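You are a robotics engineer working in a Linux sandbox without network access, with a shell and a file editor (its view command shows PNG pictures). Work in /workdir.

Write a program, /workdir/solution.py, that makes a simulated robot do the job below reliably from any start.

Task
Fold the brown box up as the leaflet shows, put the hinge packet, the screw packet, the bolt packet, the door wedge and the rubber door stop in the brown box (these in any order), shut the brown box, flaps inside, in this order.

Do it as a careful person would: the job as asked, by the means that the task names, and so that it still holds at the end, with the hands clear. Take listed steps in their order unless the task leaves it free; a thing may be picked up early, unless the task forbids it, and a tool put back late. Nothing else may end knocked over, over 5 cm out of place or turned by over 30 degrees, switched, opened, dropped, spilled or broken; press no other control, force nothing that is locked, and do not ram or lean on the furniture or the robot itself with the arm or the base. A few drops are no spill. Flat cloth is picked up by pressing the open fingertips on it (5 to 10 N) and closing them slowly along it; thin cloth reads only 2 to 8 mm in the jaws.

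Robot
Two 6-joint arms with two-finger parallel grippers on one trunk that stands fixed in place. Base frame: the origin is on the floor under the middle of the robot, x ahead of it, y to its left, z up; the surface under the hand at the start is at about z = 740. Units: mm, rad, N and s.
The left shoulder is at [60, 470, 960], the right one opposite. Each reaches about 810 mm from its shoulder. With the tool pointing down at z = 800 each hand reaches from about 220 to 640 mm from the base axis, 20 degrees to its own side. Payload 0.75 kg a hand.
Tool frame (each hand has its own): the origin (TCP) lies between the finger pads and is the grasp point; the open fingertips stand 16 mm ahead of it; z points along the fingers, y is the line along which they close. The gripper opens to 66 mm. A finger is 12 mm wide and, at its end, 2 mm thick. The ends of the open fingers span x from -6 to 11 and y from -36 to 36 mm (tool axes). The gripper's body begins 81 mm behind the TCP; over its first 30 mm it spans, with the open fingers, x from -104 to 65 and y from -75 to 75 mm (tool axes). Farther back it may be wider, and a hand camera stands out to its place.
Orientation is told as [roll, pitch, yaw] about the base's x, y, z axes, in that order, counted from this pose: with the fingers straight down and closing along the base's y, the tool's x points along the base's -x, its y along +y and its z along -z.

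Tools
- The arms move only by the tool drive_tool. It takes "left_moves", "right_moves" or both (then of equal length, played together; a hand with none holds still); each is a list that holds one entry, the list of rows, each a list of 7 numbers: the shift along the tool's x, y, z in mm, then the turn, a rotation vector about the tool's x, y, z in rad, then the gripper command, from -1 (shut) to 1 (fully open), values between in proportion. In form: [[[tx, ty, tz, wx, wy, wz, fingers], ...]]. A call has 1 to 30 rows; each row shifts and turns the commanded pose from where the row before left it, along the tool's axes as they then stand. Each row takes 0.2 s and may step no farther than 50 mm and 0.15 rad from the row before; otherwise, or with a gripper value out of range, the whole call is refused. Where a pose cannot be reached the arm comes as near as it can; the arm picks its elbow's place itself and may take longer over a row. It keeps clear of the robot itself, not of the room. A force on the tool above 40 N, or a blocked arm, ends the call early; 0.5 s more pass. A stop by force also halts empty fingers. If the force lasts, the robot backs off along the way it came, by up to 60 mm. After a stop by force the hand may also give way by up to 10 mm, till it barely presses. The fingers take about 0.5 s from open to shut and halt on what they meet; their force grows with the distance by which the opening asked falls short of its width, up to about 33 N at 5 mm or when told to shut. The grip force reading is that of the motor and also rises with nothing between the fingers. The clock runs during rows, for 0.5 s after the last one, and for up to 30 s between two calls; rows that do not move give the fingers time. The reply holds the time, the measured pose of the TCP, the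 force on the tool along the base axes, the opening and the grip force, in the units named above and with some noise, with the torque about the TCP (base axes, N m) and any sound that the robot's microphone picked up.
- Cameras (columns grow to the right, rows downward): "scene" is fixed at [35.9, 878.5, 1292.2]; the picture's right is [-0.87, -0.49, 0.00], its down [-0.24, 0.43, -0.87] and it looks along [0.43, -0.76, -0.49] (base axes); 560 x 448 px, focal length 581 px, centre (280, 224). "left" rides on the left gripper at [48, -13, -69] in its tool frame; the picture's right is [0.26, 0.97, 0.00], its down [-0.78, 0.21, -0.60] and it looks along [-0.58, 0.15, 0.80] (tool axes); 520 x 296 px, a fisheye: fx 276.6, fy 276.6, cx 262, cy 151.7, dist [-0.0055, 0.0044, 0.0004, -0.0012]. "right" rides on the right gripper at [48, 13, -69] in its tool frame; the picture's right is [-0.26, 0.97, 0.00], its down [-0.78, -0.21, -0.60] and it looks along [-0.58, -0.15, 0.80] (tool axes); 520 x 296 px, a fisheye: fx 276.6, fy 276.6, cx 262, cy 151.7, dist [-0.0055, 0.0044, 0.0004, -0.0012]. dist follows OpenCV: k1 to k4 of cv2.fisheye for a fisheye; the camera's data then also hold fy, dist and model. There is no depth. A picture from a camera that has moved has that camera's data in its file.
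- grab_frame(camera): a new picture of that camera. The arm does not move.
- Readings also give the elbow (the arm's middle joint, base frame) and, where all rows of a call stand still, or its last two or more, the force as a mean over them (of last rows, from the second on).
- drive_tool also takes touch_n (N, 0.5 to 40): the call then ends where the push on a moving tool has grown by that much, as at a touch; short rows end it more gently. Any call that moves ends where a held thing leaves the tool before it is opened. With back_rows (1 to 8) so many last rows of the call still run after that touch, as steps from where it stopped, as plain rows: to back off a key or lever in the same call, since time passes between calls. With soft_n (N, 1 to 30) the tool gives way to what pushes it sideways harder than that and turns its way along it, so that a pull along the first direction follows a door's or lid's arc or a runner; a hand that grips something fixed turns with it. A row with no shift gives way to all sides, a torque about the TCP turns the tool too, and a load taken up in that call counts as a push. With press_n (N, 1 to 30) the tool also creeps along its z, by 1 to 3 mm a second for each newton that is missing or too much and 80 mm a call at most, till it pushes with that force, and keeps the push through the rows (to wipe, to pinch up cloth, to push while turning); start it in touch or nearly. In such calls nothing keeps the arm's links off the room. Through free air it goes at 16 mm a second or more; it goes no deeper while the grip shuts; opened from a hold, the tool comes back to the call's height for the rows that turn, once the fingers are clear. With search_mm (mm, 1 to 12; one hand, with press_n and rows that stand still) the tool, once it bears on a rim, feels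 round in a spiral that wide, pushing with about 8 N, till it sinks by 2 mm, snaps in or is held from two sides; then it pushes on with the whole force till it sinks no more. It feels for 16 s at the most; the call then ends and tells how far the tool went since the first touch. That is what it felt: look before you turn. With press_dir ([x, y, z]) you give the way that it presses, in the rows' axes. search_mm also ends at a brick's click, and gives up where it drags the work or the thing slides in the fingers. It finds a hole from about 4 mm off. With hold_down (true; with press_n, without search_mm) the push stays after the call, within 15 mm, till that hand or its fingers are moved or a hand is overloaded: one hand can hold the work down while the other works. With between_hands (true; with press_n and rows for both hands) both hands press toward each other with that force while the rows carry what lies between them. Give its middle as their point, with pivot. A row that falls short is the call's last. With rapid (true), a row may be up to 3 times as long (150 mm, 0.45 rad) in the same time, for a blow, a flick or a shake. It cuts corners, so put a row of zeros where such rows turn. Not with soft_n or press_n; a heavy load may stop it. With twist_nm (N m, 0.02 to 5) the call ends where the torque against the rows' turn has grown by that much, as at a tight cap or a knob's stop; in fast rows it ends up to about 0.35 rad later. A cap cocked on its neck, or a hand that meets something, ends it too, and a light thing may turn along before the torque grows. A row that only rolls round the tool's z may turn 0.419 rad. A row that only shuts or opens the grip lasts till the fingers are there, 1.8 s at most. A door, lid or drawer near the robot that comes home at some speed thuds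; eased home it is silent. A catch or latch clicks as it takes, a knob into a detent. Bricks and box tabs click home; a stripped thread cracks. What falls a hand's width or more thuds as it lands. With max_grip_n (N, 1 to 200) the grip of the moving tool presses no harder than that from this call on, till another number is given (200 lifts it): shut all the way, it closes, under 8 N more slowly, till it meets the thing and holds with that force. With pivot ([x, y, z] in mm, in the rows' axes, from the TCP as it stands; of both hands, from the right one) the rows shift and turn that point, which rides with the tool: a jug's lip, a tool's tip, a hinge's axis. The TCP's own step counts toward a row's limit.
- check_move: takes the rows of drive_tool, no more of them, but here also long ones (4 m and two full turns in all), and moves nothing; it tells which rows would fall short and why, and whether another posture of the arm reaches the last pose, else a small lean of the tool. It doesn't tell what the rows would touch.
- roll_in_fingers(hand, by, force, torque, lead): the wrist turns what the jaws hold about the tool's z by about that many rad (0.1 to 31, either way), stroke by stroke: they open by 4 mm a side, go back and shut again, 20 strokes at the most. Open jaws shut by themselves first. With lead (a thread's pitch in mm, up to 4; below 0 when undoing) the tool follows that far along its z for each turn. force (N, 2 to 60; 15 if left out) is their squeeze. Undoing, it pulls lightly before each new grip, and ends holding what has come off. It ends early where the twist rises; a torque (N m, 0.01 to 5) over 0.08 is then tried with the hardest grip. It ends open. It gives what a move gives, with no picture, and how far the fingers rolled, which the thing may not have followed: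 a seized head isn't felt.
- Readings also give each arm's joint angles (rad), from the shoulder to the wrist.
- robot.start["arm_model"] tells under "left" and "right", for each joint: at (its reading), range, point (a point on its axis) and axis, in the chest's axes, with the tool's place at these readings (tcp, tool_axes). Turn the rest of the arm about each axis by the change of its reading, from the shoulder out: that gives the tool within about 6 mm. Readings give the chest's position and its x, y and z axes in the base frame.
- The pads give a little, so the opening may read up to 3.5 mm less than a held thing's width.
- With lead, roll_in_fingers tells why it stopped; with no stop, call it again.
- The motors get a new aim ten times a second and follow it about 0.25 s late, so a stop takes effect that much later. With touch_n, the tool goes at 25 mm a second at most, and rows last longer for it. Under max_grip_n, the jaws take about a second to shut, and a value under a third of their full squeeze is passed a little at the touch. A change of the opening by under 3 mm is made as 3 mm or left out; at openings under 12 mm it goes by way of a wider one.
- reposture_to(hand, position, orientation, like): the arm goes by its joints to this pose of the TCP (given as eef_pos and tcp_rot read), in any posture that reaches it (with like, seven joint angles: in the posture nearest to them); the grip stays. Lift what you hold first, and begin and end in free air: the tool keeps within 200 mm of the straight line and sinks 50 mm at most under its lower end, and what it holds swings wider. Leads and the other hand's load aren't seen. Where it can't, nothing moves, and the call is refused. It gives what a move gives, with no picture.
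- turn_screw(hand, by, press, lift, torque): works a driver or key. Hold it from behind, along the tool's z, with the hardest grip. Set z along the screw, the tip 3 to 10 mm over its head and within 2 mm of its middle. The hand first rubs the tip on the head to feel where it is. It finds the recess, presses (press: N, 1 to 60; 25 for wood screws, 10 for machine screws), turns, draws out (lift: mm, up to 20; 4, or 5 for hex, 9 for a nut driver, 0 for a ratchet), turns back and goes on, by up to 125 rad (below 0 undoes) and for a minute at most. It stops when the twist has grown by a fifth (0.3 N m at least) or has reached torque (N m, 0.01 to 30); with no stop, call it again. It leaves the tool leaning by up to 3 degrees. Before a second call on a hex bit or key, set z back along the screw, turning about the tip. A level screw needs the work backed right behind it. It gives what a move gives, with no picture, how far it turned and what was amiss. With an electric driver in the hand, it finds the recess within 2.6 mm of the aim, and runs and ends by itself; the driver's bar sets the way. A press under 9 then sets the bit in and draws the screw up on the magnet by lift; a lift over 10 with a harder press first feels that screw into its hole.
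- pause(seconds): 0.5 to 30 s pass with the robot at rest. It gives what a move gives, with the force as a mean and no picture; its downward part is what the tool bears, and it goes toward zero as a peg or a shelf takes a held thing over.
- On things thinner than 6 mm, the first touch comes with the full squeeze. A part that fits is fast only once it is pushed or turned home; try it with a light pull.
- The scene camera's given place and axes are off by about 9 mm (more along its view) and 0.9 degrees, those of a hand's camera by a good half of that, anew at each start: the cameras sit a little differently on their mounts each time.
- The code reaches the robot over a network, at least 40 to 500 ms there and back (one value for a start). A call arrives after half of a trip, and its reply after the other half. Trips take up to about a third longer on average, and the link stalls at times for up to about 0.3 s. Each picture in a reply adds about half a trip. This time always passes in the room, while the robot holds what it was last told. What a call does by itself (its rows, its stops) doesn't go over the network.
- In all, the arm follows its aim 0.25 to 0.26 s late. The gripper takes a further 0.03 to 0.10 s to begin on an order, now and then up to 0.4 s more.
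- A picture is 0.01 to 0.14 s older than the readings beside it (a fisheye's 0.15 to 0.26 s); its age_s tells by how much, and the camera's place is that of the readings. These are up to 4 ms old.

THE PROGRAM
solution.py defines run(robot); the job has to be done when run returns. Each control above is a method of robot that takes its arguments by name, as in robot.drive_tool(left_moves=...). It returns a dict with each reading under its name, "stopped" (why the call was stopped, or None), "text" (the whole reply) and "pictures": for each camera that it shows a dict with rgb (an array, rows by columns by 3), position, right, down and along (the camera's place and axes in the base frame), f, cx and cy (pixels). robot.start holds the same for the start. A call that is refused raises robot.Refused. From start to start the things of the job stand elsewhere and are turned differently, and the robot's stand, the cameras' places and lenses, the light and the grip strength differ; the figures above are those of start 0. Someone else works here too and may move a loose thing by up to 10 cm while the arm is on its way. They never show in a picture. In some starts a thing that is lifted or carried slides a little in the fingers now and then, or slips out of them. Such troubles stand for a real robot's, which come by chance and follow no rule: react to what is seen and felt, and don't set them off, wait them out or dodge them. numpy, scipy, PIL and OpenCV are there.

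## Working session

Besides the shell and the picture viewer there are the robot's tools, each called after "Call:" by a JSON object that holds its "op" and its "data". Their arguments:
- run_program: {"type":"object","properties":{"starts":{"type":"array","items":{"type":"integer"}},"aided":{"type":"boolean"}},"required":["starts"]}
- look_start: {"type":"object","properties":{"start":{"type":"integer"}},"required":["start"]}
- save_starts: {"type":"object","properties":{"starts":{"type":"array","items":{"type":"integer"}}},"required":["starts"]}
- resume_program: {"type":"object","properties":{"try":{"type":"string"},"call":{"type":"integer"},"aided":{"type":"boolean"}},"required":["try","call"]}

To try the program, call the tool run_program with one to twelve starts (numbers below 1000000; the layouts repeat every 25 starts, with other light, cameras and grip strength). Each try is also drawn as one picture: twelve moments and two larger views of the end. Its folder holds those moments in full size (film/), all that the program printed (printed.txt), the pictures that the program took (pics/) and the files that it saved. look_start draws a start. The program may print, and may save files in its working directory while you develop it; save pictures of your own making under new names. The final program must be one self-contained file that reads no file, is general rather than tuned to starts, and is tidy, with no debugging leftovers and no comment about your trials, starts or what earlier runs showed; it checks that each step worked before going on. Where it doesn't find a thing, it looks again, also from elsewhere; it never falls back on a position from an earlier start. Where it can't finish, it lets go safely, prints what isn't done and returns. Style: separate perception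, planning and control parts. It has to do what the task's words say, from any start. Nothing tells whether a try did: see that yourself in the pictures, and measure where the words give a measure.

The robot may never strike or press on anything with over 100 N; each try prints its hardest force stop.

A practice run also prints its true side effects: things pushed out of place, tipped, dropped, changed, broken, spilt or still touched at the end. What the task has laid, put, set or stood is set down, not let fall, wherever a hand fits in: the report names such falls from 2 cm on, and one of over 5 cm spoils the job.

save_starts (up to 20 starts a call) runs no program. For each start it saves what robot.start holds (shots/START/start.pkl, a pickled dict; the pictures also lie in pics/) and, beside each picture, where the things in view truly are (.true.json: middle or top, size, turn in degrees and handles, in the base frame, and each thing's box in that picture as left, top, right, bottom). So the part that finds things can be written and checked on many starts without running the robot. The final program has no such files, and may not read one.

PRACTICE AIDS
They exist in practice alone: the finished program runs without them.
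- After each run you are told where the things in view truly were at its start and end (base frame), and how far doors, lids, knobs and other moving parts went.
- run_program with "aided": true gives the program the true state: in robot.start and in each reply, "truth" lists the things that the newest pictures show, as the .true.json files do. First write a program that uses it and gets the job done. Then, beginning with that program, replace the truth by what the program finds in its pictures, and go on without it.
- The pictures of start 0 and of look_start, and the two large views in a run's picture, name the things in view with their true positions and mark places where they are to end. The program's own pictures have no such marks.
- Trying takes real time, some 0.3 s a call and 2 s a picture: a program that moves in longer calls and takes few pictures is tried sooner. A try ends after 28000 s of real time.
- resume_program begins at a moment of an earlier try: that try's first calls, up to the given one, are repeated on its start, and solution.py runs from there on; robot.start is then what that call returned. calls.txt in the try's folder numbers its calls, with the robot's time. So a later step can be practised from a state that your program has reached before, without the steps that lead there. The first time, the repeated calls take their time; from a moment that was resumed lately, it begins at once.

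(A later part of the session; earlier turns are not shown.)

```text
truly, at the end (base frame, mm): brown box middle [419.0, -10.0, 741.0], turned 178.0 degrees; brown box inside top [419.0, -12.0, 743.0], turned 178.0 degrees; brown box back wall middle [416.0, -93.0, 766.0], turned to 87.5 degrees (shut 90.0, open 0.0); brown box wall top middle [421.0, 69.0, 790.0], turned to 88.5 degrees (shut 90.0, open 0.0); brown box front wall middle [421.0, 72.0, 766.0], turned to 89.4 degrees (shut 90.0, open 0.0); brown box inner wall middle [421.0, 65.0, 766.0], turned to 90.6 degrees (shut 90.0, open 0.0); brown box lid flap middle [420.0, 60.0, 766.0], turned to 85.8 degrees (shut 90.0, open 0.0); brown box lid middle [418.0, -17.0, 788.0], turned to 93.9 degrees (shut 90.0, open 0.0); brown box right lid wing middle [318.0, -12.0, 769.0], turned to 94.3 degrees (shut 90.0, open 0.0)
truly, parts that move: brown box inner wall turns from 90 (shut) to 0 (open) degrees: -0 at the start, -0 to 110.5 on the way, 90.6 at the end; brown box back wall turns from 90 (shut) to 0 (open) degrees: -0 at the start, -3 to 90.5 on the way, 87.5 at the end; brown box wall top turns from 90 (shut) to 0 (open) degrees: -0 at the start, -0 to 97.6 on the way, 88.5 at the end; brown box front wall turns from 90 (shut) to 0 (open) degrees: -0 at the start, -0.2 to 90.6 on the way, 89.4 at the end; brown box right front ear turns from 90 (shut) to 0 (open) degrees: -0 at the start, -30.4 to 162.9 on the way, 89.6 at the end; brown box lid turns from 90 (shut) to 0 (open) degrees: 0 at the start, -0.7 to 94.4 on the way, 93.9 at the end; brown box left back ear turns from 90 (shut) to 0 (open) degrees: 0 at the start, -27.2 to 159.1 on the way, 89.4 at the end; brown box right back ear turns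 from 90 (shut) to 0 (open) degrees: 0 at the start, -30.6 to 160.9 on the way, 89.4 at the end

start 33: the program ran to its end; ended at 197 s after 71 calls; force stops 0; side effects: none; picture: runs/070_start33/film.png
truly, at the start (base frame, mm): brown box middle [390.0, 88.0, 741.0], turned -160.0 degrees; hinge packet middle [436.0, 354.0, 749.0], turned -124.0 degrees; brown box inside top [390.0, 86.0, 743.0], turned -160.0 degrees; screw packet middle [653.0, 197.0, 750.0], turned -65.0 degrees; bolt packet middle [308.0, 430.0, 749.0], turned -119.0 degrees; door wedge middle [496.0, -337.0, 750.0], turned 88.0 degrees; rubber door stop middle [384.0, -344.0, 750.0], turned -95.0 degrees; brown box front wall middle [353.0, 187.0, 741.0], turned to -0.0 degrees (shut 90.0, open 0.0); brown box wall top middle [344.0, 213.0, 741.0], turned to -0.0 degrees (shut 90.0, open 0.0); brown box inner wall middle [335.0, 238.0, 741.0], turned to -0.0 degrees (shut 90.0, open 0.0); brown box right lid wing middle [348.0, -150.0, 741.0], turned to 0.0 degrees (shut 90.0, open 0.0); brown box right back ear middle [303.0, -56.0, 741.0], turned to 0.0 degrees (shut 90.0, open 0.0); brown box left front ear middle [476.0, 233.0, 741.0], turned to -0.0 degrees (shut 90.0, open 0.0); brown box right front ear middle [230.0, 144.0, 741.0], turned to -0.0 degrees (shut 90.0, open 0.0); brown box lid middle [461.0, -106.0, 741.0], turned to 0.0 degrees (shut 90.0, open 0.0); brown box left side middle [513.0, 133.0, 741.0], turned to 0.0 degrees (shut 90.0, open 0.0)
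truly, at the end (base frame, mm): brown box middle [390.0, 88.0, 741.0], turned -160.0 degrees; hinge packet middle [436.0, 354.0, 749.0], turned -124.0 degrees; brown box inside top [390.0, 86.0, 743.0], turned -160.0 degrees; screw packet middle [653.0, 197.0, 750.0], turned -65.0 degrees; bolt packet middle [308.0, 430.0, 749.0], turned -119.0 degrees; door wedge middle [496.0, -337.0, 750.0], turned 88.0 degrees; rubber door stop middle [384.0, -344.0, 750.0], turned -95.0 degrees; brown box right back ear middle [303.0, -56.0, 741.0], turned to 0.0 degrees (shut 90.0, open 0.0); brown box inner wall middle [335.0, 238.0, 741.0], turned to -0.0 degrees (shut 90.0, open 0.0); brown box right side middle [267.0, 43.0, 741.0], turned to 0.0 degrees (shut 90.0, open 0.0); brown box wall top middle [344.0, 213.0, 741.0], turned to -0.0 degrees (shut 90.0, open 0.0); brown box right lid wing middle [348.0, -150.0, 741.0], turned to 0.0 degrees (shut 90.0, open 0.0); brown box front wall middle [353.0, 187.0, 741.0], turned to -0.0 degrees (shut 90.0, open 0.0); brown box left front ear middle [476.0, 233.0, 741.0], turned to -0.0 degrees (shut 90.0, open 0.0); brown box back wall middle [426.0, -12.0, 741.0], turned to -0.0 degrees (shut 90.0, open 0.0); brown box right front ear middle [230.0, 144.0, 741.0], turned to -0.0 degrees (shut 90.0, open 0.0)
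truly, parts that move: brown box front wall turns from 90 (shut) to 0 (open) degrees: -0 at the start, -0 to -0 on the way, -0 at the end; brown box wall top turns from 90 (shut) to 0 (open) degrees: -0 at the start, -0 to -0 on the way, -0 at the end; brown box inner wall turns from 90 (shut) to 0 (open) degrees: -0 at the start, -0 to -0 on the way, -0 at the end; brown box right lid wing turns from 90 (shut) to 0 (open) degrees: 0 at the start, 0 to 0 on the way, 0 at the end; brown box right back ear turns from 90 (shut) to 0 (open) degrees: 0 at the start, 0 to 0 on the way, 0 at the end; brown box left front ear turns from 90 (shut) to 0 (open) degrees: -0 at the start, -0 to -0 on the way, -0 at the end; brown box right front ear turns from 90 (shut) to 0 (open) degrees: -0 at the start, -0 to -0 on the way, -0 at the end; brown box lid turns from 90 (shut) to 0 (open) degrees: 0 at the start, 0 to 0 on the way, 0 at the end

start 41: the program ran to its end; ended at 1242 s after 450 calls; force stops 0; side effects: none; picture: runs/070_start41/film.png
truly, at the start (base frame, mm): brown box middle [429.0, 27.0, 741.0], turned 180.0 degrees; hinge packet middle [352.0, 379.0, 749.0], turned 75.0 degrees; brown box inside top [429.0, 26.0, 743.0], turned 180.0 degrees; screw packet middle [729.0, 370.0, 750.0], turned -111.0 degrees; bolt packet middle [575.0, 288.0, 749.0], turned 180.0 degrees; door wedge middle [576.0, -402.0, 750.0], turned -148.0 degrees; rubber door stop middle [443.0, -401.0, 750.0], turned 143.0 degrees; brown box inner wall middle [430.0, 187.0, 741.0], turned to -0.0 degrees (shut 90.0, open 0.0); brown box wall top middle [430.0, 160.0, 741.0], turned to -0.0 degrees (shut 90.0, open 0.0); brown box right back ear middle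 [298.0, -77.0, 741.0], turned to 0.0 degrees (shut 90.0, open 0.0); brown box front wall middle [430.0, 133.0, 741.0], turned to -0.0 degrees (shut 90.0, open 0.0); brown box right lid wing middle [307.0, -181.0, 741.0], turned to 0.0 degrees (shut 90.0, open 0.0); brown box back wall middle [428.0, -79.0, 741.0], turned to -0.0 degrees (shut 90.0, open 0.0); brown box right front ear middle [299.0, 136.0, 741.0], turned to -0.0 degrees (shut 90.0, open 0.0); brown box lid middle [427.0, -179.0, 741.0], turned to 0.0 degrees (shut 90.0, open 0.0); brown box right side middle [298.0, 28.0, 741.0], turned to 0.0 degrees (shut 90.0, open 0.0)
truly, at the end (base frame, mm): brown box middle [341.0, 279.0, 741.0], turned 175.0 degrees; brown box inside top [341.0, 277.0, 743.0], turned 175.0 degrees; screw packet middle [535.0, 380.0, 750.0], turned -90.0 degrees; bolt packet middle [575.0, 288.0, 749.0], turned 180.0 degrees; door wedge middle [369.0, 221.0, 753.0], turned 177.0 degrees; rubber door stop middle [338.0, -28.0, 750.0], turned 144.0 degrees; brown box lid flap middle [322.0, 41.0, 878.0], turned to 69.5 degrees (shut 90.0, open 0.0); brown box left lid wing middle [426.0, 97.0, 830.0], turned to 99.1 degrees (shut 90.0, open 0.0); brown box lid middle [326.0, 96.0, 813.0], turned to 4.0 degrees (shut 90.0, open 0.0); brown box right lid wing middle [228.0, 113.0, 830.0], turned to 97.1 degrees (shut 90.0, open 0.0); brown box back wall middle [333.0, 177.0, 755.0], turned to 32.7 degrees (shut 90.0, open 0.0); brown box left back ear middle [414.0, 192.0, 766.0], turned to 84.5 degrees (shut 90.0, open 0.0); brown box right back ear middle [255.0, 205.0, 765.0], turned to 85.3 degrees (shut 90.0, open 0.0); brown box left side middle [447.0, 270.0, 766.0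], turned to 89.1 degrees (shut 90.0, open 0.0); brown box right side middle [235.0, 287.0, 766.0], turned to 90.0 degrees (shut 90.0, open 0.0); brown box wall top middle [347.0, 357.0, 790.0], turned to 87.9 degrees (shut 90.0, open 0.0)
truly, parts that move: brown box inner wall turns from 90 (shut) to 0 (open) degrees: -0 at the start, -0 to 110.6 on the way, 91.2 at the end; brown box wall top turns from 90 (shut) to 0 (open) degrees: -0 at the start, -0 to 97.8 on the way, 87.9 at the end; brown box right back ear turns from 90 (shut) to 0 (open) degrees: 0 at the start, -32.5 to 160.9 on the way, 85.3 at the end; brown box front wall turns from 90 (shut) to 0 (open) degrees: -0 at the start, -0.2 to 90.5 on the way, 89.4 at the end; brown box right lid wing turns from 90 (shut) to 0 (open) degrees: 0 at the start, 0 to 172 on the way, 97.1 at the end; brown box back wall turns from 90 (shut) to 0 (open) degrees: -0 at the start, -3.7 to 36.6 on the way, 32.7 at the end; brown box right front ear turns from 90 (shut) to 0 (open) degrees: -0 at the start, -32.2 to 163.1 on the way, 89.6 at the end; brown box lid turns from 90 (shut) to 0 (open) degrees: 0 at the start, -0.8 to 19.3 on the way, 4 at the end

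start 42: the program ran to its end; ended at 1358 s after 531 calls; force stops 0; side effects: none; picture: runs/070_start42/film.png
truly, at the start (base frame, mm): brown box middle [358.0, 66.0, 741.0], turned -170.0 degrees; hinge packet middle [226.0, 352.0, 749.0], turned 25.0 degrees; brown box inside top [358.0, 64.0, 743.0], turned -170.0 degrees; screw packet middle [567.0, 426.0, 750.0], turned 42.0 degrees; bolt packet middle [467.0, 357.0, 749.0], turned -53.0 degrees; door wedge middle [282.0, -412.0, 750.0], turned 168.0 degrees; rubber door stop middle [642.0, -150.0, 750.0], turned 124.0 degrees; brown box back wall middle [376.0, -39.0, 741.0], turned to -0.0 degrees (shut 90.0, open 0.0); brown box lid middle [393.0, -138.0, 741.0], turned to 0.0 degrees (shut 90.0, open 0.0); brown box right back ear middle [248.0, -61.0, 741.0], turned to 0.0 degrees (shut 90.0, open 0.0); brown box left front ear middle [468.0, 194.0, 741.0], turned to -0.0 degrees (shut 90.0, open 0.0); brown box right lid wing middle [275.0, -161.0, 741.0], turned to 0.0 degrees (shut 90.0, open 0.0); brown box right side middle [229.0, 43.0, 741.0], turned to 0.0 degrees (shut 90.0, open 0.0); brown box left back ear middle [505.0, -16.0, 741.0], turned to 0.0 degrees (shut 90.0, open 0.0); brown box inner wall middle [330.0, 223.0, 741.0], turned to -0.0 degrees (shut 90.0, open 0.0); brown box left lid wing middle [513.0, -120.0, 741.0], turned to 0.0 degrees (shut 90.0, open 0.0)
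truly, at the end (base frame, mm): brown box middle [404.0, 8.0, 741.0], turned 179.0 degrees; brown box inside top [404.0, 6.0, 743.0], turned 179.0 degrees; brown box wall top middle [405.0, 86.0, 790.0], turned to 87.0 degrees (shut 90.0, open 0.0); brown box front wall middle [405.0, 89.0, 766.0], turned to 89.4 degrees (shut 90.0, open 0.0); brown box lid flap middle [405.0, 78.0, 772.0], turned to 87.8 degrees (shut 90.0, open 0.0); brown box back wall middle [403.0, -75.0, 766.0], turned to 87.3 degrees (shut 90.0, open 0.0); brown box lid middle [404.0, 0.0, 791.0], turned to 91.7 degrees (shut 90.0, open 0.0)
truly, parts that move: brown box back wall turns from 90 (shut) to 0 (open) degrees: -0 at the start, -3.2 to 90.5 on the way, 87.3 at the end; brown box lid turns from 90 (shut) to 0 (open) degrees: 0 at the start, -0.7 to 92 on the way, 91.7 at the end; brown box right back ear turns from 90 (shut) to 0 (open) degrees: 0 at the start, -31.1 to 161.9 on the way, 89.4 at the end; brown box left front ear turns from 90 (shut) to 0 (open) degrees: -0 at the start, -27.1 to 160.7 on the way, 89.6 at the end; brown box right lid wing turns from 90 (shut) to 0 (open) degrees: 0 at the start, 0 to 172 on the way, 94.2 at the end; brown box right side turns from 90 (shut) to 0 (open) degrees: 0 at the start, 0 to 150.2 on the way, 89.7 at the end; brown box left back ear turns from 90 (shut) to 0 (open) degrees: 0 at the start, -27.3 to 160.1 on the way, 89.4 at the end; brown box inner wall turns from 90 (shut) to 0 (open) degrees: -0 at the start, -0 to 109.6 on the way, 92.1 at the end

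start 43: the program ran to its end; ended at 176 s after 71 calls; force stops 0; side effects: none; picture: runs/070_start43/film.png
truly, at the start (base frame, mm): brown box middle [461.0, 43.0, 741.0], turned 159.0 degrees; hinge packet middle [404.0, 324.0, 749.0], turned -69.0 degrees; brown box inside top [461.0, 41.0, 743.0], turned 159.0 degrees; screw packet middle [696.0, 212.0, 750.0], turned 88.0 degrees; bolt packet middle [558.0, 347.0, 749.0], turned -21.0 degrees; door wedge middle [339.0, -347.0, 750.0], turned 100.0 degrees; rubber door stop middle [532.0, -321.0, 750.0], turned -68.0 degrees; brown box right front ear middle [377.0, 190.0, 741.0], turned to -0.0 degrees (shut 90.0, open 0.0); brown box right lid wing middle [274.0, -110.0, 741.0], turned to 0.0 degrees (shut 90.0, open 0.0); brown box lid middle [388.0, -150.0, 741.0], turned to 0.0 degrees (shut 90.0, open 0.0); brown box right back ear middle [302.0, -9.0, 741.0], turned to 0.0 degrees (shut 90.0, open 0.0); brown box right side middle [339.0, 89.0, 741.0], turned to 0.0 degrees (shut 90.0, open 0.0); brown box back wall middle [423.0, -56.0, 741.0], turned to -0.0 degrees (shut 90.0, open 0.0); brown box front wall middle [499.0, 142.0, 741.0], turned to -0.0 degrees (shut 90.0, open 0.0); brown box wall top middle [509.0, 167.0, 741.0], turned to -0.0 degrees (shut 90.0, open 0.0); brown box inner wall middle [518.0, 192.0, 741.0], turned to -0.0 degrees (shut 90.0, open 0.0)
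truly, at the end (base frame, mm): brown box middle [461.0, 43.0, 741.0], turned 159.0 degrees; hinge packet middle [404.0, 324.0, 749.0], turned -69.0 degrees; brown box inside top [461.0, 41.0, 743.0], turned 159.0 degrees; screw packet middle [696.0, 212.0, 750.0], turned 88.0 degrees; bolt packet middle [558.0, 347.0, 749.0], turned -21.0 degrees; door wedge middle [339.0, -347.0, 750.0], turned 100.0 degrees; rubber door stop middle [532.0, -321.0, 750.0], turned -68.0 degrees; brown box right lid wing middle [274.0, -110.0, 741.0], turned to 0.0 degrees (shut 90.0, open 0.0); brown box right back ear middle [302.0, -9.0, 741.0], turned to 0.0 degrees (shut 90.0, open 0.0); brown box right front ear middle [377.0, 190.0, 741.0], turned to -0.0 degrees (shut 90.0, open 0.0); brown box lid middle [388.0, -150.0, 741.0], turned to 0.0 degrees (shut 90.0, open 0.0); brown box right side middle [339.0, 89.0, 741.0], turned to 0.0 degrees (shut 90.0, open 0.0); brown box back wall middle [423.0, -56.0, 741.0], turned to -0.0 degrees (shut 90.0, open 0.0); brown box lid flap middle [353.0, -240.0, 741.0], turned to 0.0 degrees (shut 90.0, open 0.0); brown box inner wall middle [518.0, 192.0, 741.0], turned to -0.0 degrees (shut 90.0, open 0.0); brown box wall top middle [509.0, 167.0, 741.0], turned to -0.0 degrees (shut 90.0, open 0.0)
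truly, parts that move: brown box right front ear turns from 90 (shut) to 0 (open) degrees: -0 at the start, -0 to -0 on the way, -0 at the end; brown box right lid wing turns from 90 (shut) to 0 (open) degrees: 0 at the start, 0 to 0 on the way, 0 at the end; brown box lid turns from 90 (shut) to 0 (open) degrees: 0 at the start, 0 to 0 on the way, 0 at the end; brown box right back ear turns from 90 (shut) to 0 (open) degrees: 0 at the start, 0 to 0 on the way, 0 at the end; brown box right side turns from 90 (shut) to 0 (open) degrees: 0 at the start, 0 to 0 on the way, 0 at the end; brown box back wall turns from 90 (shut) to 0 (open) degrees: -0 at the start, -0 to -0 on the way, -0 at the end; brown box front wall turns from 90 (shut) to 0 (open) degrees: -0 at the start, -0 to -0 on the way, -0 at the end; brown box wall top turns from 90 (shut) to 0 (open) degrees: -0 at the start, -0 to -0 on the way, -0 at the end

start 49: the program ran to its end; ended at 1518 s after 576 calls; force stops 0; side effects: none; picture: runs/070_start49/film.png
truly, at the start (base frame, mm): brown box middle [458.0, 38.0, 741.0], turned 165.0 degrees; hinge packet middle [429.0, 379.0, 749.0], turned 146.0 degrees; brown box inside top [458.0, 37.0, 743.0], turned 165.0 degrees; screw packet middle [535.0, 305.0, 750.0], turned -151.0 degrees; bolt packet middle [244.0, 422.0, 749.0], turned 70.0 degrees; door wedge middle [395.0, -388.0, 750.0], turned -118.0 degrees; rubber door stop middle [582.0, -386.0, 750.0], turned -121.0 degrees; brown box right front ear middle [360.0, 176.0, 741.0], turned to -0.0 degrees (shut 90.0, open 0.0); brown box inner wall middle [499.0, 193.0, 741.0], turned to -0.0 degrees (shut 90.0, open 0.0); brown box wall top middle [492.0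, 167.0, 741.0], turned to -0.0 degrees (shut 90.0, open 0.0); brown box front wall middle [485.0, 141.0, 741.0], turned to -0.0 degrees (shut 90.0, open 0.0); brown box right side middle [332.0, 72.0, 741.0], turned to 0.0 degrees (shut 90.0, open 0.0); brown box right back ear middle [305.0, -29.0, 741.0], turned to 0.0 degrees (shut 90.0, open 0.0); brown box right lid wing middle [288.0, -133.0, 741.0], turned to 0.0 degrees (shut 90.0, open 0.0); brown box left front ear middle [612.0, 109.0, 741.0], turned to -0.0 degrees (shut 90.0, open 0.0); brown box back wall middle [431.0, -64.0, 741.0], turned to -0.0 degrees (shut 90.0, open 0.0)
truly, at the end (base frame, mm): brown box middle [424.0, 56.0, 741.0], turned -174.0 degrees; hinge packet middle [429.0, 379.0, 749.0], turned 146.0 degrees; brown box inside top [424.0, 54.0, 743.0], turned -174.0 degrees; screw packet middle [535.0, 305.0, 750.0], turned -151.0 degrees; bolt packet middle [294.0, 424.0, 749.0], turned 90.0 degrees; door wedge middle [399.0, -419.0, 750.0], turned 180.0 degrees; rubber door stop middle [582.0, -386.0, 750.0], turned -121.0 degrees; brown box inner wall middle [415.0, 147.0, 796.0], turned to 77.2 degrees (shut 90.0, open 0.0); brown box wall top middle [413.0, 167.0, 783.0], turned to 24.8 degrees (shut 90.0, open 0.0); brown box front wall middle [414.0, 152.0, 761.0], turned to 52.4 degrees (shut 90.0, open 0.0); brown box right front ear middle [338.0, 128.0, 767.0], turned to 84.9 degrees (shut 90.0, open 0.0); brown box left front ear middle [495.0, 145.0, 768.0], turned to 84.1 degrees (shut 90.0, open 0.0); brown box right side middle [317.0, 45.0, 766.0], turned to 86.6 degrees (shut 90.0, open 0.0); brown box left side middle [532.0, 67.0, 766.0], turned to 85.4 degrees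 (shut 90.0, open 0.0); brown box right back ear middle [352.0, -33.0, 767.0], turned to 83.1 degrees (shut 90.0, open 0.0); brown box left back ear middle [514.0, -17.0, 768.0], turned to 82.5 degrees (shut 90.0, open 0.0)
truly, parts that move: brown box right front ear turns from 90 (shut) to 0 (open) degrees: -0 at the start, -31.5 to 159.1 on the way, 84.9 at the end; brown box inner wall turns from 90 (shut) to 0 (open) degrees: -0 at the start, -0 to 128.8 on the way, 77.2 at the end; brown box wall top turns from 90 (shut) to 0 (open) degrees: -0 at the start, -0 to 49.5 on the way, 24.8 at the end; brown box front wall turns from 90 (shut) to 0 (open) degrees: -0 at the start, -0.2 to 90.9 on the way, 52.4 at the end; brown box right side turns from 90 (shut) to 0 (open) degrees: 0 at the start, 0 to 150.3 on the way, 86.6 at the end; brown box right back ear turns from 90 (shut) to 0 (open) degrees: 0 at the start, -31.8 to 160.1 on the way, 83.1 at the end; brown box right lid wing turns from 90 (shut) to 0 (open) degrees: 0 at the start, 0 to 1 on the way, 1 at the end; brown box left front ear turns from 90 (shut) to 0 (open) degrees: -0 at the start, -24.4 to 158 on the way, 84.1 at the end
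```

```bash
cd /workdir; for d in $(ls -d runs/* | tail -12); do echo "#### $d"; grep -E "^==|FAILED|^[a-z].*: " $d/out.txt | cut -c1-130 | awk '/^==/{printf "%s@%s ", $2, $(NF-6); next} {print ""; print}' ; echo; done
```

```text
#### runs/070_start25
0@0 1@38 
moving the bolt packet aside: stopped in row 2 (left hand): the held thing left the tool; the commanded pose is now the measured o
2@92 3@197 4@227 5@253 6@309 7@408 8@427 9@499 
shutting the lid: the box is not to be seen

FAILED 617 Trouble('shutting the lid did not succeed')

#### runs/070_start26
0@0 1@38 2@76 3@178 4@206 5@232 6@289 7@387 8@408 
packing the fittings: the door wedge is not in the fingers

packing the fittings: the box is not to be seen

FAILED 472 Trouble('the box is not to be seen')

#### runs/070_start27
0@0 1@38 2@81 3@189 4@215 5@241 6@298 7@417 8@437 9@516 end@1412.0 
#### runs/070_start28
0@0 1@39 
moving the screw packet aside: stopped in row 8 (left hand): the force on the tool changed by as much as was asked; the commanded 
2@85 3@192 4@223 5@252 6@310 7@402 8@423 
packing the fittings: the hinge packet is not in the fingers
9@514 end@1489.7 
#### runs/070_start29
0@0 1@38 2@93 3@190 4@218 5@244 6@302 7@411 8@431 9@513 end@1305.4 
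#### runs/070_start30
0@0 1@38 
moving the door wedge aside: the door wedge is not in the fingers

FAILED 128 Trouble('moving the door wedge aside did not succeed')

#### runs/070_start32
0@0 1@38 2@93 3@204 4@233 5@259 6@316 7@417 8@438 9@514 end@1352.9 
#### runs/070_start33
0@0 1@38 
FAILED 68 Trouble('not to be seen: screw packet')

#### runs/070_start41
0@0 1@39 2@66 3@168 4@196 5@221 6@276 7@382 8@406 
packing the fittings: the box is not to be seen

FAILED 447 Trouble('the box is not to be seen')

#### runs/070_start42
0@0 1@39 2@104 3@190 4@216 5@242 6@300 7@399 8@424 
packing the fittings: the door wedge is not in the fingers
9@510 end@1357.8 
#### runs/070_start43
0@0 1@38 
FAILED 68 Trouble('not to be seen: screw packet')

#### runs/070_start49
0@0 1@39 2@74 3@167 4@197 5@222 
rolling the front wall till its tabs click home: the inner wall has jammed between the fingers

FAILED 573 Trouble('rolling the front wall till its tabs click home did not succeed')
```

```bash
cd /workdir && for s in 26 41; do echo "### $s"; sed -n '/^== 7/,$p' runs/070_start$s/out.txt | cut -c1-200; done
```

```text
### 26
== 7 raise the back wall and the lid call 387 t 1080.5 real 2136 cpu 133
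394 r 402,-15,179 d[-1. -0.] -1 s0.94/117 
401 r 403,-13,180 d[ 0. -0.] -1 s0.93/121 *bw 20/20
408 l 398,-15,179 d[ 3. -1.] 0 s0.89/124 *bw 36/35 *lid 4/?
== 8 put the fittings in the box call 408 t 1147.4 real 2275 cpu 140
411 door w 433,-498,-154 [-0.7 -0.4] 0  0.35
packing the fittings: the door wedge is not in the fingers
418 l 398,-15,179 d[ 3. -1.] -0 s0.90/122 *bw 35/35 *lid 5/5
429 door w 470,-561,-165 [-0.7 -0.6] -1  0.46
431 door w 470,-561,-166 [-0.6 -0.7] 0  0.37
441 r 403,-21,177 d[1. 0.] -0 s0.87/104 *bw 19/34
441 door w 425,-71,178 [-0.7 -0.1] -1  0.42
449 l 384,6,179 d[3. 1.] -0 s0.76/89 
452 rubber 322,-424,102 [-1.4  4. ] 46  1.02
461 r 372,32,-166 d[ -6. 255.] -22 s0.12/11 *bw 44/28 lid 7/4
463 r 337,76,172 d[ 29. 211.] -0 s0.16/17 *bw 15/? lid 8/4
465 r 348,126,-171 d[ 18. 161.] -17 s0.11/12 *bw 45/?
packing the fittings: the box is not to be seen
468 l 360,30,-173 d[  6. 257.] -15 s0.00/0 *bw 60/28 *lid 24/4
470 l 345,57,179 d[ 21. 230.] -7 s0.05/5 *bw 15/28 *lid 0/4
472 l 342,82,172 d[ 24. 205.] 0 s0.15/6 *bw 60/28 *lid 56/4
FAILED 472 Trouble('the box is not to be seen')

### 41
== 7 raise the back wall and the lid call 382 t 1030.0 real 2059 cpu 130
388 l 397,12,-180 d[-9. -4.] -0 s0.93/151 fw 83/89 ls 93/89
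393 r 399,6,-180 d[-8.  2.] -0 s0.93/119 fw 84/89
399 r 400,8,-179 d[-8.  1.] 0 s0.94/91 fw 84/89 *bw 19/19 llw 103/99
406 l 399,10,-179 d[-8. -1.] -0 s0.91/117 fw 84/89 *bw 41/? *lid -2/5
== 8 put the fittings in the box call 406 t 1118.3 real 2227 cpu 141
411 door w 583,-404,-148 [-6.6  1.8] 0  0.42
424 r 401,8,-179 d[-10.   1.] -0 s0.88/100 *bw 33/37
424 door w 431,-37,-180 [-8.9  1.5] 0  0.36
426 rubber 449,-404,0 [-6.1  2.6] -37  0.48
436 r 403,44,167 d[-62. 235.] 8 s0.13/9 *bw 40/33 lid -2/4
438 r 348,71,173 d[ -7. 208.] 2 s0.10/11 *bw 15/? lid -2/4
440 r 396,139,179 d[-55. 140.] -4 s0.03/5 *bw 41/? lid -2/4
packing the fittings: the box is not to be seen
443 l 381,32,-179 d[-40. 247.] -6 s0.00/0 *bw 60/33 *lid 24/4
445 l 358,66,-160 d[-17. 213.] -25 s0.11/8 *bw 55/33 *lid 48/4
447 l 355,98,176 d[-14. 181.] -1 s0.19/8 *bw 59/33 *lid 54/4
FAILED 447 Trouble('the box is not to be seen')
```

```bash
cd /workdir && cat dev/lg.py dev/lj.sh lj.sh 2>/dev/null; cat dev/lk.py; cat dev/lf.py
```

```text
# lg.py run a b [hands]: fingertips in the box frame for calls a..b
from dbg import *
np.set_printoptions(precision=1,suppress=True,linewidth=200)
r=sorted(glob.glob('/workdir/runs/'+sys.argv[1]+'*'))[0]; L,S=pickle.load(open(r+'/log.pkl','rb'))
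a,b=int(sys.argv[2]),int(sys.argv[3]); hs=sys.argv[4] if len(sys.argv)>4 else 'lr'
st=pickle.loads(S[max(S)][1]); arms={}
for h in ('left','right'): arms[h]=Arm(h); arms[h].errors=st['hands'][h][0]
box=None
for k in sorted(S):
    if S[k][0]<=a and pickle.loads(S[k][1])['box']: box=Pose(*pickle.loads(S[k][1])['box'][0])
for k,n,d in L:
    if k=='l': box=Pose(*d['fit'][0])
    if a<=n<=b and k=='l': print(n,'look',box.origin,round(box.yaw),{x:round(v) for x,v in d['fit'][1].items() if any(x in o[0] for o in d['doubts'])})
    if a<=n<=b+1 and k=='s': print('      ->',d)
    if a<=n<=b and k=='d':
        out=[]
        for h in arms:
            if h[0] not in hs or ('m' in hs and h not in d['st']): continue
            A=arms[h]; R=Rotation.from_euler('xyz',d[h+'_tcp_rot']).as_matrix()*[-1,1,-1]; T=A.true_tool(A.inverse(Pose(np.array(d[h+'_eef_pos']),R))); w=d[h+'_width']
            B=Pose.on_table(*box.origin[:2],box.yaw) if box and not hs.endswith('w') else BASE
            tips=[B.inward(T.outward(TIP+Y*s*w/2)).round() for s in (1,-1)]
            out.append('%s %s %s z%s F%s w%.1f g%.0f'%(h[0],*tips,np.degrees(np.arcsin((B.axes.T@T.axes[:,2])[:2])).round(),(np.array(d[h+'_contact_force'])@B.axes).round(),w,d[h+'_finger_force']))
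        print(n,*[re.sub(r' +',' ',re.sub(r'\.(?=[] ])|(?<=\[) +','',o)) for o in out],*[d[x] for x in d if x in('heard',)],(d['stopped'] or '')[:60])
#!/bin/bash
cd /workdir/dev; python3 lg.py "$@" | paste -sd' ' | sed 's/ \([0-9]\{3\} [rl ]\)/\n\1/g; s/  */ /g'
# lk.py run:call ... : redo logged looks and draw them
from dbg import *
def load(run):
    r=sorted(glob.glob('/workdir/runs/'+run+'*'))[0]; return pickle.load(open(r+'/log.pkl','rb'))[0]
def viewof(d):
    A=Arm(d['arm']); A.errors=d['errors']; A.mount=Pose(*d['mount']); v=View(d['pic'],A,d.get('w',66)); v.clear=d['clear']*1.0 if 'clear' in d else v.clear; return v
def truth(d): return {t['name'][10:]:t['now'] for t in d['truth'] if 'now' in t}
if __name__=='__main__':
    ims=[]
    for a in sys.argv[1:]:
        run,n=a.split(':'); d=[d for k,m,d in load(run) if k=='l' and m==int(n)][0]; v=viewof(d)
        f=locate_box(v,Box(Pose(*d['box'][0]),d['box'][1]),d['doubts'],d['shift']); T=truth(d)
        ims.append(draw(v,f.box,a+' '+' '.join('%.0f/%.0f'%(f.box.angles[h],T.get(h,-99)) for o in d['doubts'] for h in o[0]),1.2))
    show(ims,2)
# lf.py run name a b : redo logged fitting searches and draw them
from lk import *
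L=[(m,d) for k,m,d in load(sys.argv[1]) if k=='f' and d['name'].startswith(sys.argv[2]) and int(sys.argv[3])<=m<=int(sys.argv[4])]
ims=[]
for m,d in L[:int(sys.argv[5]) if len(sys.argv)>5 else 6]:
    v=viewof(d); f=find_fitting(v,d['name'],d['floor']); im=draw(v,None,'%d %.2f'%(m,DEBUG[-1]))
    if f: cv2.polylines(im,[cv2.convexHull(np.int32(v.pixels(f.corners)))],True,(0,255,0))
    ims.append(im)
show(ims,3)
```

```bash
cd /workdir && ./lj.sh 070_start26 440 461 rm; echo; ./lj.sh 070_start41 424 436 rm; echo;  ./lj.sh 070_start29 440 460 rm
```

```text
bash: ./lj.sh: No such file or directory
bash: ./lj.sh: No such file or directory
bash: ./lj.sh: No such file or directory
```

View /workdir/runs/070_start41/film.png

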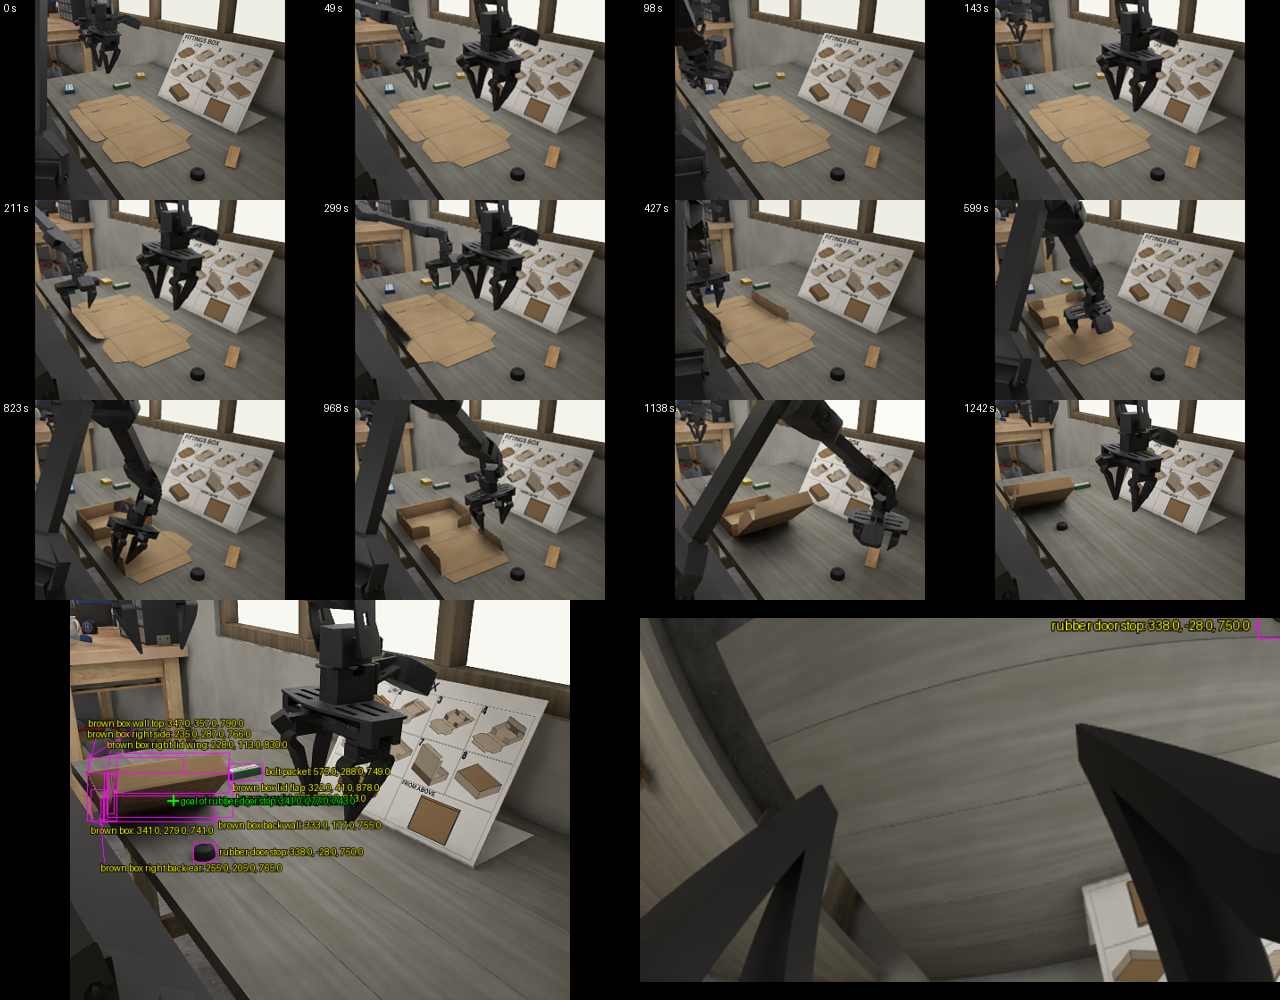

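```bash
cd /workdir && dev/lj.sh 070_start41 424 436 rm; echo; sed -n '/^== 8/,$p' runs/070_start25/out.txt | cut -c1-200;  dev/lj.sh 070_start25 499 560 lrm
```

```text
424 look [400.7 7.8 736.7] -179 {'back wall': 33}
425 r [4 406 84] [-56 433 85] z[-1 -0] F[-6 -2 -1] w66.0 g0 
427 r [-9 410 40] [-75 411 40] z[-0 -0] F[-1 -0 2] w66.0 g0 
428 r [-8 410 38] [-74 411 38] z[-0 -0] F[-1 0 3] w66.0 g0 
429 r [-7 410 5] [-73 411 5] z[0 -0] F[-1 -1 2] w66.0 g0 
430 r [-24 410 4] [-56 411 4] z[0 -0] F[1 -0 2] w32.5 g33 
431 r [-26 411 39] [-58 411 39] z[-0 -0] F[-1 -1 -4] w32.5 g33 
432 r [74 38 67] [42 37 67] z[-1 0] F[5 8 2] w32.5 g32 
433 r [73 37 2] [40 37 3] z[-1 0] F[-0 -0 5] w32.5 g33 
434 r [79 37 76] [32 37 77] z[-1 0] F[1 -0 -4] w47.1 g0 
435 r [61 -49 184] [61 17 181] z[-3 -3] F[6 11 -2] w66.0 g0 
436 look [403.2 44.5 739.9] 167 {'back wall': 40}

== 8 put the fittings in the box call 427 t 1067.9 real 2223 cpu 142
432 door w 302,-424,-1 [6.7 3.6] 0  0.41
444 r 401,-8,179 d[2. 2.] -0 s0.93/105 *bw 35/36
444 door w 428,-59,-2 [0.9 3.4] 1  0.35
446 rubber 463,-420,7 [4.9 0.3] 19  0.5
459 r 401,-8,179 d[2. 2.] -0 s0.94/97 *bw 35/36
459 rubber 345,-47,92 [2.5 2. ] -68  0.47
459 door w 428,-59,-2 [0.9 2.9] 1  0.37
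462 hinge  521,494,-24 [0.9 1.6] 0  0.42
476 l 399,-8,180 d[4. 2.] -1 s0.91/66 *bw 36/?
476 hinge  459,7,-91 [ 1.4 -0.3] 0  0.6
476 door w 427,-58,-1 [2.  1.7] 0  0.35
478 bolt p 380,438,90 [0.4 1.4] 0  0.38
488 l 399,-8,179 d[4. 2.] -0 s0.91/64 *bw 38/?
488 bolt p 401,10,92 [3.2 1.3] -1  0.53
488 hinge  458,6,89 [1.7 0.7] 0  0.51
488 door w 426,-58,-1 [3.  2.4] 0  0.38
490 screw  564,348,-114 [1.7 2.1] 0  0.42
499 l 400,-10,180 d[3. 4.] -1 s0.91/65 *bw 36/36
499 screw  345,14,-90 [2.9 1.6] 0  0.49
499 bolt p 402,9,92 [2.1 1.9] -1  0.61
499 hinge  459,6,89 [1.1 1.4] 0  0.6
499 door w 427,-59,-2 [2.  3.3] 0  0.38
== 9 shut the box call 499 t 1223.9 real 2502 cpu 155
511 l 402,-9,179 d[2. 4.] 1 s0.87/72 *lid 62/64 *fl 48/52
520 l 399,-27,178 d[6. 3.] 1 s0.68/127 *bw 57/? *lid 46/? *fl 61/47
522 l 401,-27,179 d[4. 3.] 0 s0.99/80 *bw 44/? *lid 51/49 *fl 62/47
527 l 395,6,179 d[4. 3.] 0 s0.67/85 fl 62/47
529 l 397,5,179 d[2. 4.] -0 s0.65/87 fl 61/47
531 l 395,6,179 d[4. 3.] -0 s0.68/137 fl 61/47
shutting the lid: the box is not to be seen
534 l 395,5,179 d[4. 4.] 0 s0.71/133 *bw 55/? *lid 45/? *fl 60/47
546 l 417,10,-174 d[-2. 42.] -2 s0.48/32 bw 90/72 *lid 57/58 *fl 78/47 rbe 87/116 rlw 95/89 lbe 85/111
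555 l 410,38,-178 d[5. 4.] -0 s0.75/139 *bw 55/? *lid 45/? *fl 60/18
560 l 403,9,-179 d[5. 3.] 0 s0.98/111 lid 45/50 fl 60/18
572 l 413,35,-174 d[ 4. 42.] -1 s0.27/22 bw 90/68 *lid 58/59 *fl 72/17 rbe 88/113 lbe 87/109
582 l 423,37,-177 d[ 0. 55.] 2 s0.50/62 *bw 71/? *lid 48/52 *fl 62/17
584 l 421,63,-175 d[ 2. 29.] 0 s0.50/49 *bw 69/? *lid 48/52 *fl 67/17
586 l 419,89,-175 d[4. 3.] 0 s0.97/143 *bw 53/? *lid 50/52 *fl 62/17
591 l 402,8,-180 d[6. 3.] 1 s0.98/111 fl 62/17
603 l 410,31,-176 d[ 8. 43.] -2 s0.27/22 bw 90/68 *lid 58/59 *fl 69/16 rbe 89/116 lbe 88/110
613 l 424,32,-179 d[ 1. 55.] 1 s0.31/41 *bw 85/? *lid 87/52 *fl 88/17
615 l 420,61,-179 d[ 5. 26.] 1 s0.50/48 *bw 69/? *lid 47/52 *fl 66/17
617 l 421,84,-178 d[4. 3.] 0 s0.95/140 *bw 56/? *lid 48/52 *fl 62/17
FAILED 617 Trouble('shutting the lid did not succeed')

499 look [399.6 -9.6 738.8] 180 {'back wall': 36}
500 l [120 -24 71] [89 -24 71] z[-0 46] F[-0 -1 3] w30.4 g0 
501 l [120 -24 69] [90 -24 69] z[-0 45] F[0 -1 2] w30.4 g0 
502 l [106 -21 35] [104 -21 35] z[0 46] F[2 -3 2] w1.9 g33 
503 l [106 -21 35] [104 -21 35] z[-0 46] F[-1 0 13] w1.9 g33 
504 r [3 271 80] [3 271 80] z[0 -46] F[-1 1 3] w0.0 g26 
505 r [1 273 78] [1 273 78] z[-0 -45] F[-1 0 -3] w0.0 g26 
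506 r [-5 14 125] [-5 14 125] z[-2 -35] F[5 5 2] w0.0 g26 
507 l [125 -46 97] [90 -46 97] z[0 45] F[-3 4 -3] w35.7 g0 
508 l [33 -149 128] [-33 -150 128] z[-0 46] F[0 -0 -4] w65.7 g0 
509 r [-5 -8 94] [-5 -8 94] z[-1 -28] F[4 6 3] w0.0 g25 
510 l [14 -146 162] [-51 -146 161] z[0 56] F[6 -2 2] w65.7 g0 
511 look [401.9 -9.4 737.1] 179 {'lid flap': 48, 'lid': 62}
512 l [32 -96 107] [-34 -97 107] z[-0 35] F[5 -4 1] w65.7 g0 
513 l [43 -53 92] [-23 -52 93] z[0 35] F[6 -9 1] w65.7 g0 
514 l [42 -57 77] [-24 -55 78] z[0 36] F[-1 -5 12] w65.7 g0 r [-3 -11 81] [-3 -11 81] z[-1 -27] F[12 20 16] w0.0 g26 
515 l [32 -134 108] [-34 -134 108] z[-0 35] F[-5 4 -2] w65.7 g0 
516 r [-3 -16 56] [-3 -16 56] z[-1 -27] F[8 8 12] w0.0 g25 
517 r [-4 -15 153] [-4 -15 153] z[-1 -27] F[-0 0 -3] w0.0 g26 
518 r [55 361 227] [54 427 227] z[-1 -0] F[-3 -1 1] w66.1 g0 
519 l [-4 -189 153] [61 -189 153] z[0 28] F[-3 3 -2] w65.7 g0 
520 look [399.2 -26.9 738.7] 178 {'lid flap': 61, 'back wall': 57, 'lid': 46}
521 l [83 -189 246] [82 -131 276] z[-1 27] F[0 -0 -5] w65.7 g0 
522 look [401.4 -27.3 736.6] 179 {'lid flap': 62, 'back wall': 44, 'lid': 51}
523 l [-2 -101 62] [-3 -57 62] z[-1 -0] F[-1 0 2] w44.1 g0 
524 l [-0 -84 21] [-0 -76 21] z[-0 -0] F[-4 3 3] w8.4 g33 
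525 l [5 -135 93] [4 -90 93] z[-0 -0] F[-1 -0 -2] w44.5 g0 
526 l [-2 -121 170] [64 -119 170] z[0 -1] F[-4 5 -1] w66.1 g0 
527 look [395.4 5.8 739.1] 179 {}
528 l [89 -37 243] [88 29 245] z[-3 2] F[3 -7 -2] w66.1 g0 
529 look [396.9 5.5 738.4] 179 {}
530 l [13 -135 302] [79 -133 302] z[-0 -0] F[-5 6 2] w66.1 g0 
531 look [394.8 6. 736.7] 179 {}
532 l [61 -426 229] [60 -360 230] z[0 1] F[-5 2 1] w66.1 g0 
533 l [-9 -189 157] [57 -187 157] z[-0 28] F[4 -3 1] w66.1 g0 
534 look [394.7 4.6 738.4] 179 {'lid flap': 60, 'back wall': 55, 'lid': 45}
535 l [120 -24 77] [90 -24 77] z[-0 45] F[-1 1 3] w30.4 g0 
536 l [120 -24 68] [89 -24 68] z[-0 45] F[-1 1 2] w30.4 g0 
537 l [105 -24 33] [103 -24 33] z[-0 45] F[3 -5 4] w1.9 g32 
538 l [104 -23 33] [102 -23 33] z[-0 45] F[3 -5 15] w1.9 g33 
539 r [-1 153 139] [-1 153 139] z[-1 -45] F[-1 1 3] w0.0 g23 
540 r [1 153 136] [1 153 136] z[0 -45] F[1 1 1] w0.0 g23 
541 r [-15 19 142] [-15 19 142] z[-3 -37] F[10 17 18] w0.0 g24 
542 l [125 -48 97] [89 -48 97] z[-0 45] F[-4 5 -4] w36.1 g0 
543 l [34 -150 130] [-32 -150 130] z[-0 45] F[6 -3 1] w66.1 g0 
544 r [-18 -10 126] [-18 -10 126] z[-3 -32] F[7 13 22] w0.0 g24 
545 l [16 -146 163] [-50 -146 164] z[0 55] F[5 -0 1] w66.1 g0 
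546 look [417.1 9.6 739.1] -174 {'lid flap': 78, 'lid': 57}
547 l [45 -97 95] [-21 -89 95] z[4 34] F[5 -5 2] w66.1 g0 
548 l [44 -72 77] [-22 -67 75] z[4 34] F[5 -16 -2] w66.1 g0 
549 l [43 -75 53] [-23 -70 53] z[3 34] F[-5 -5 -3] w66.1 g0 r [3 -10 103] [3 -10 103] z[-6 -30] F[9 13 24] w0.0 g23 
550 l [40 -137 97] [-26 -130 97] z[4 34] F[-5 2 -5] w66.1 g0 
551 r [13 -12 53] [13 -12 53] z[-4 -28] F[-2 -0 9] w0.0 g24 
552 r [17 -9 154] [17 -9 154] z[-4 -27] F[-0 -0 -3] w0.0 g24 
553 r [110 370 228] [117 436 228] z[-1 -0] F[-4 -1 1] w65.7 g0 
554 l [-4 -184 154] [62 -192 154] z[3 27] F[-6 4 -2] w66.1 g0 
555 look [410.4 38.4 737.4] -178 {'lid flap': 60, 'back wall': 55, 'lid': 45}
556 l [-1 -101 62] [-1 -57 62] z[-0 -0] F[-0 1 2] w44.1 g0 
557 l [-1 -83 23] [-1 -74 23] z[-0 -0] F[-2 0 3] w8.4 g33 
558 l [7 -69 88] [8 -26 88] z[-0 -0] F[0 -0 -4] w43.3 g0 
559 l [2 -52 169] [68 -55 169] z[0 -1] F[-4 5 -1] w65.7 g0 
560 look [402.9 9.5 738.8] -179 {}
```

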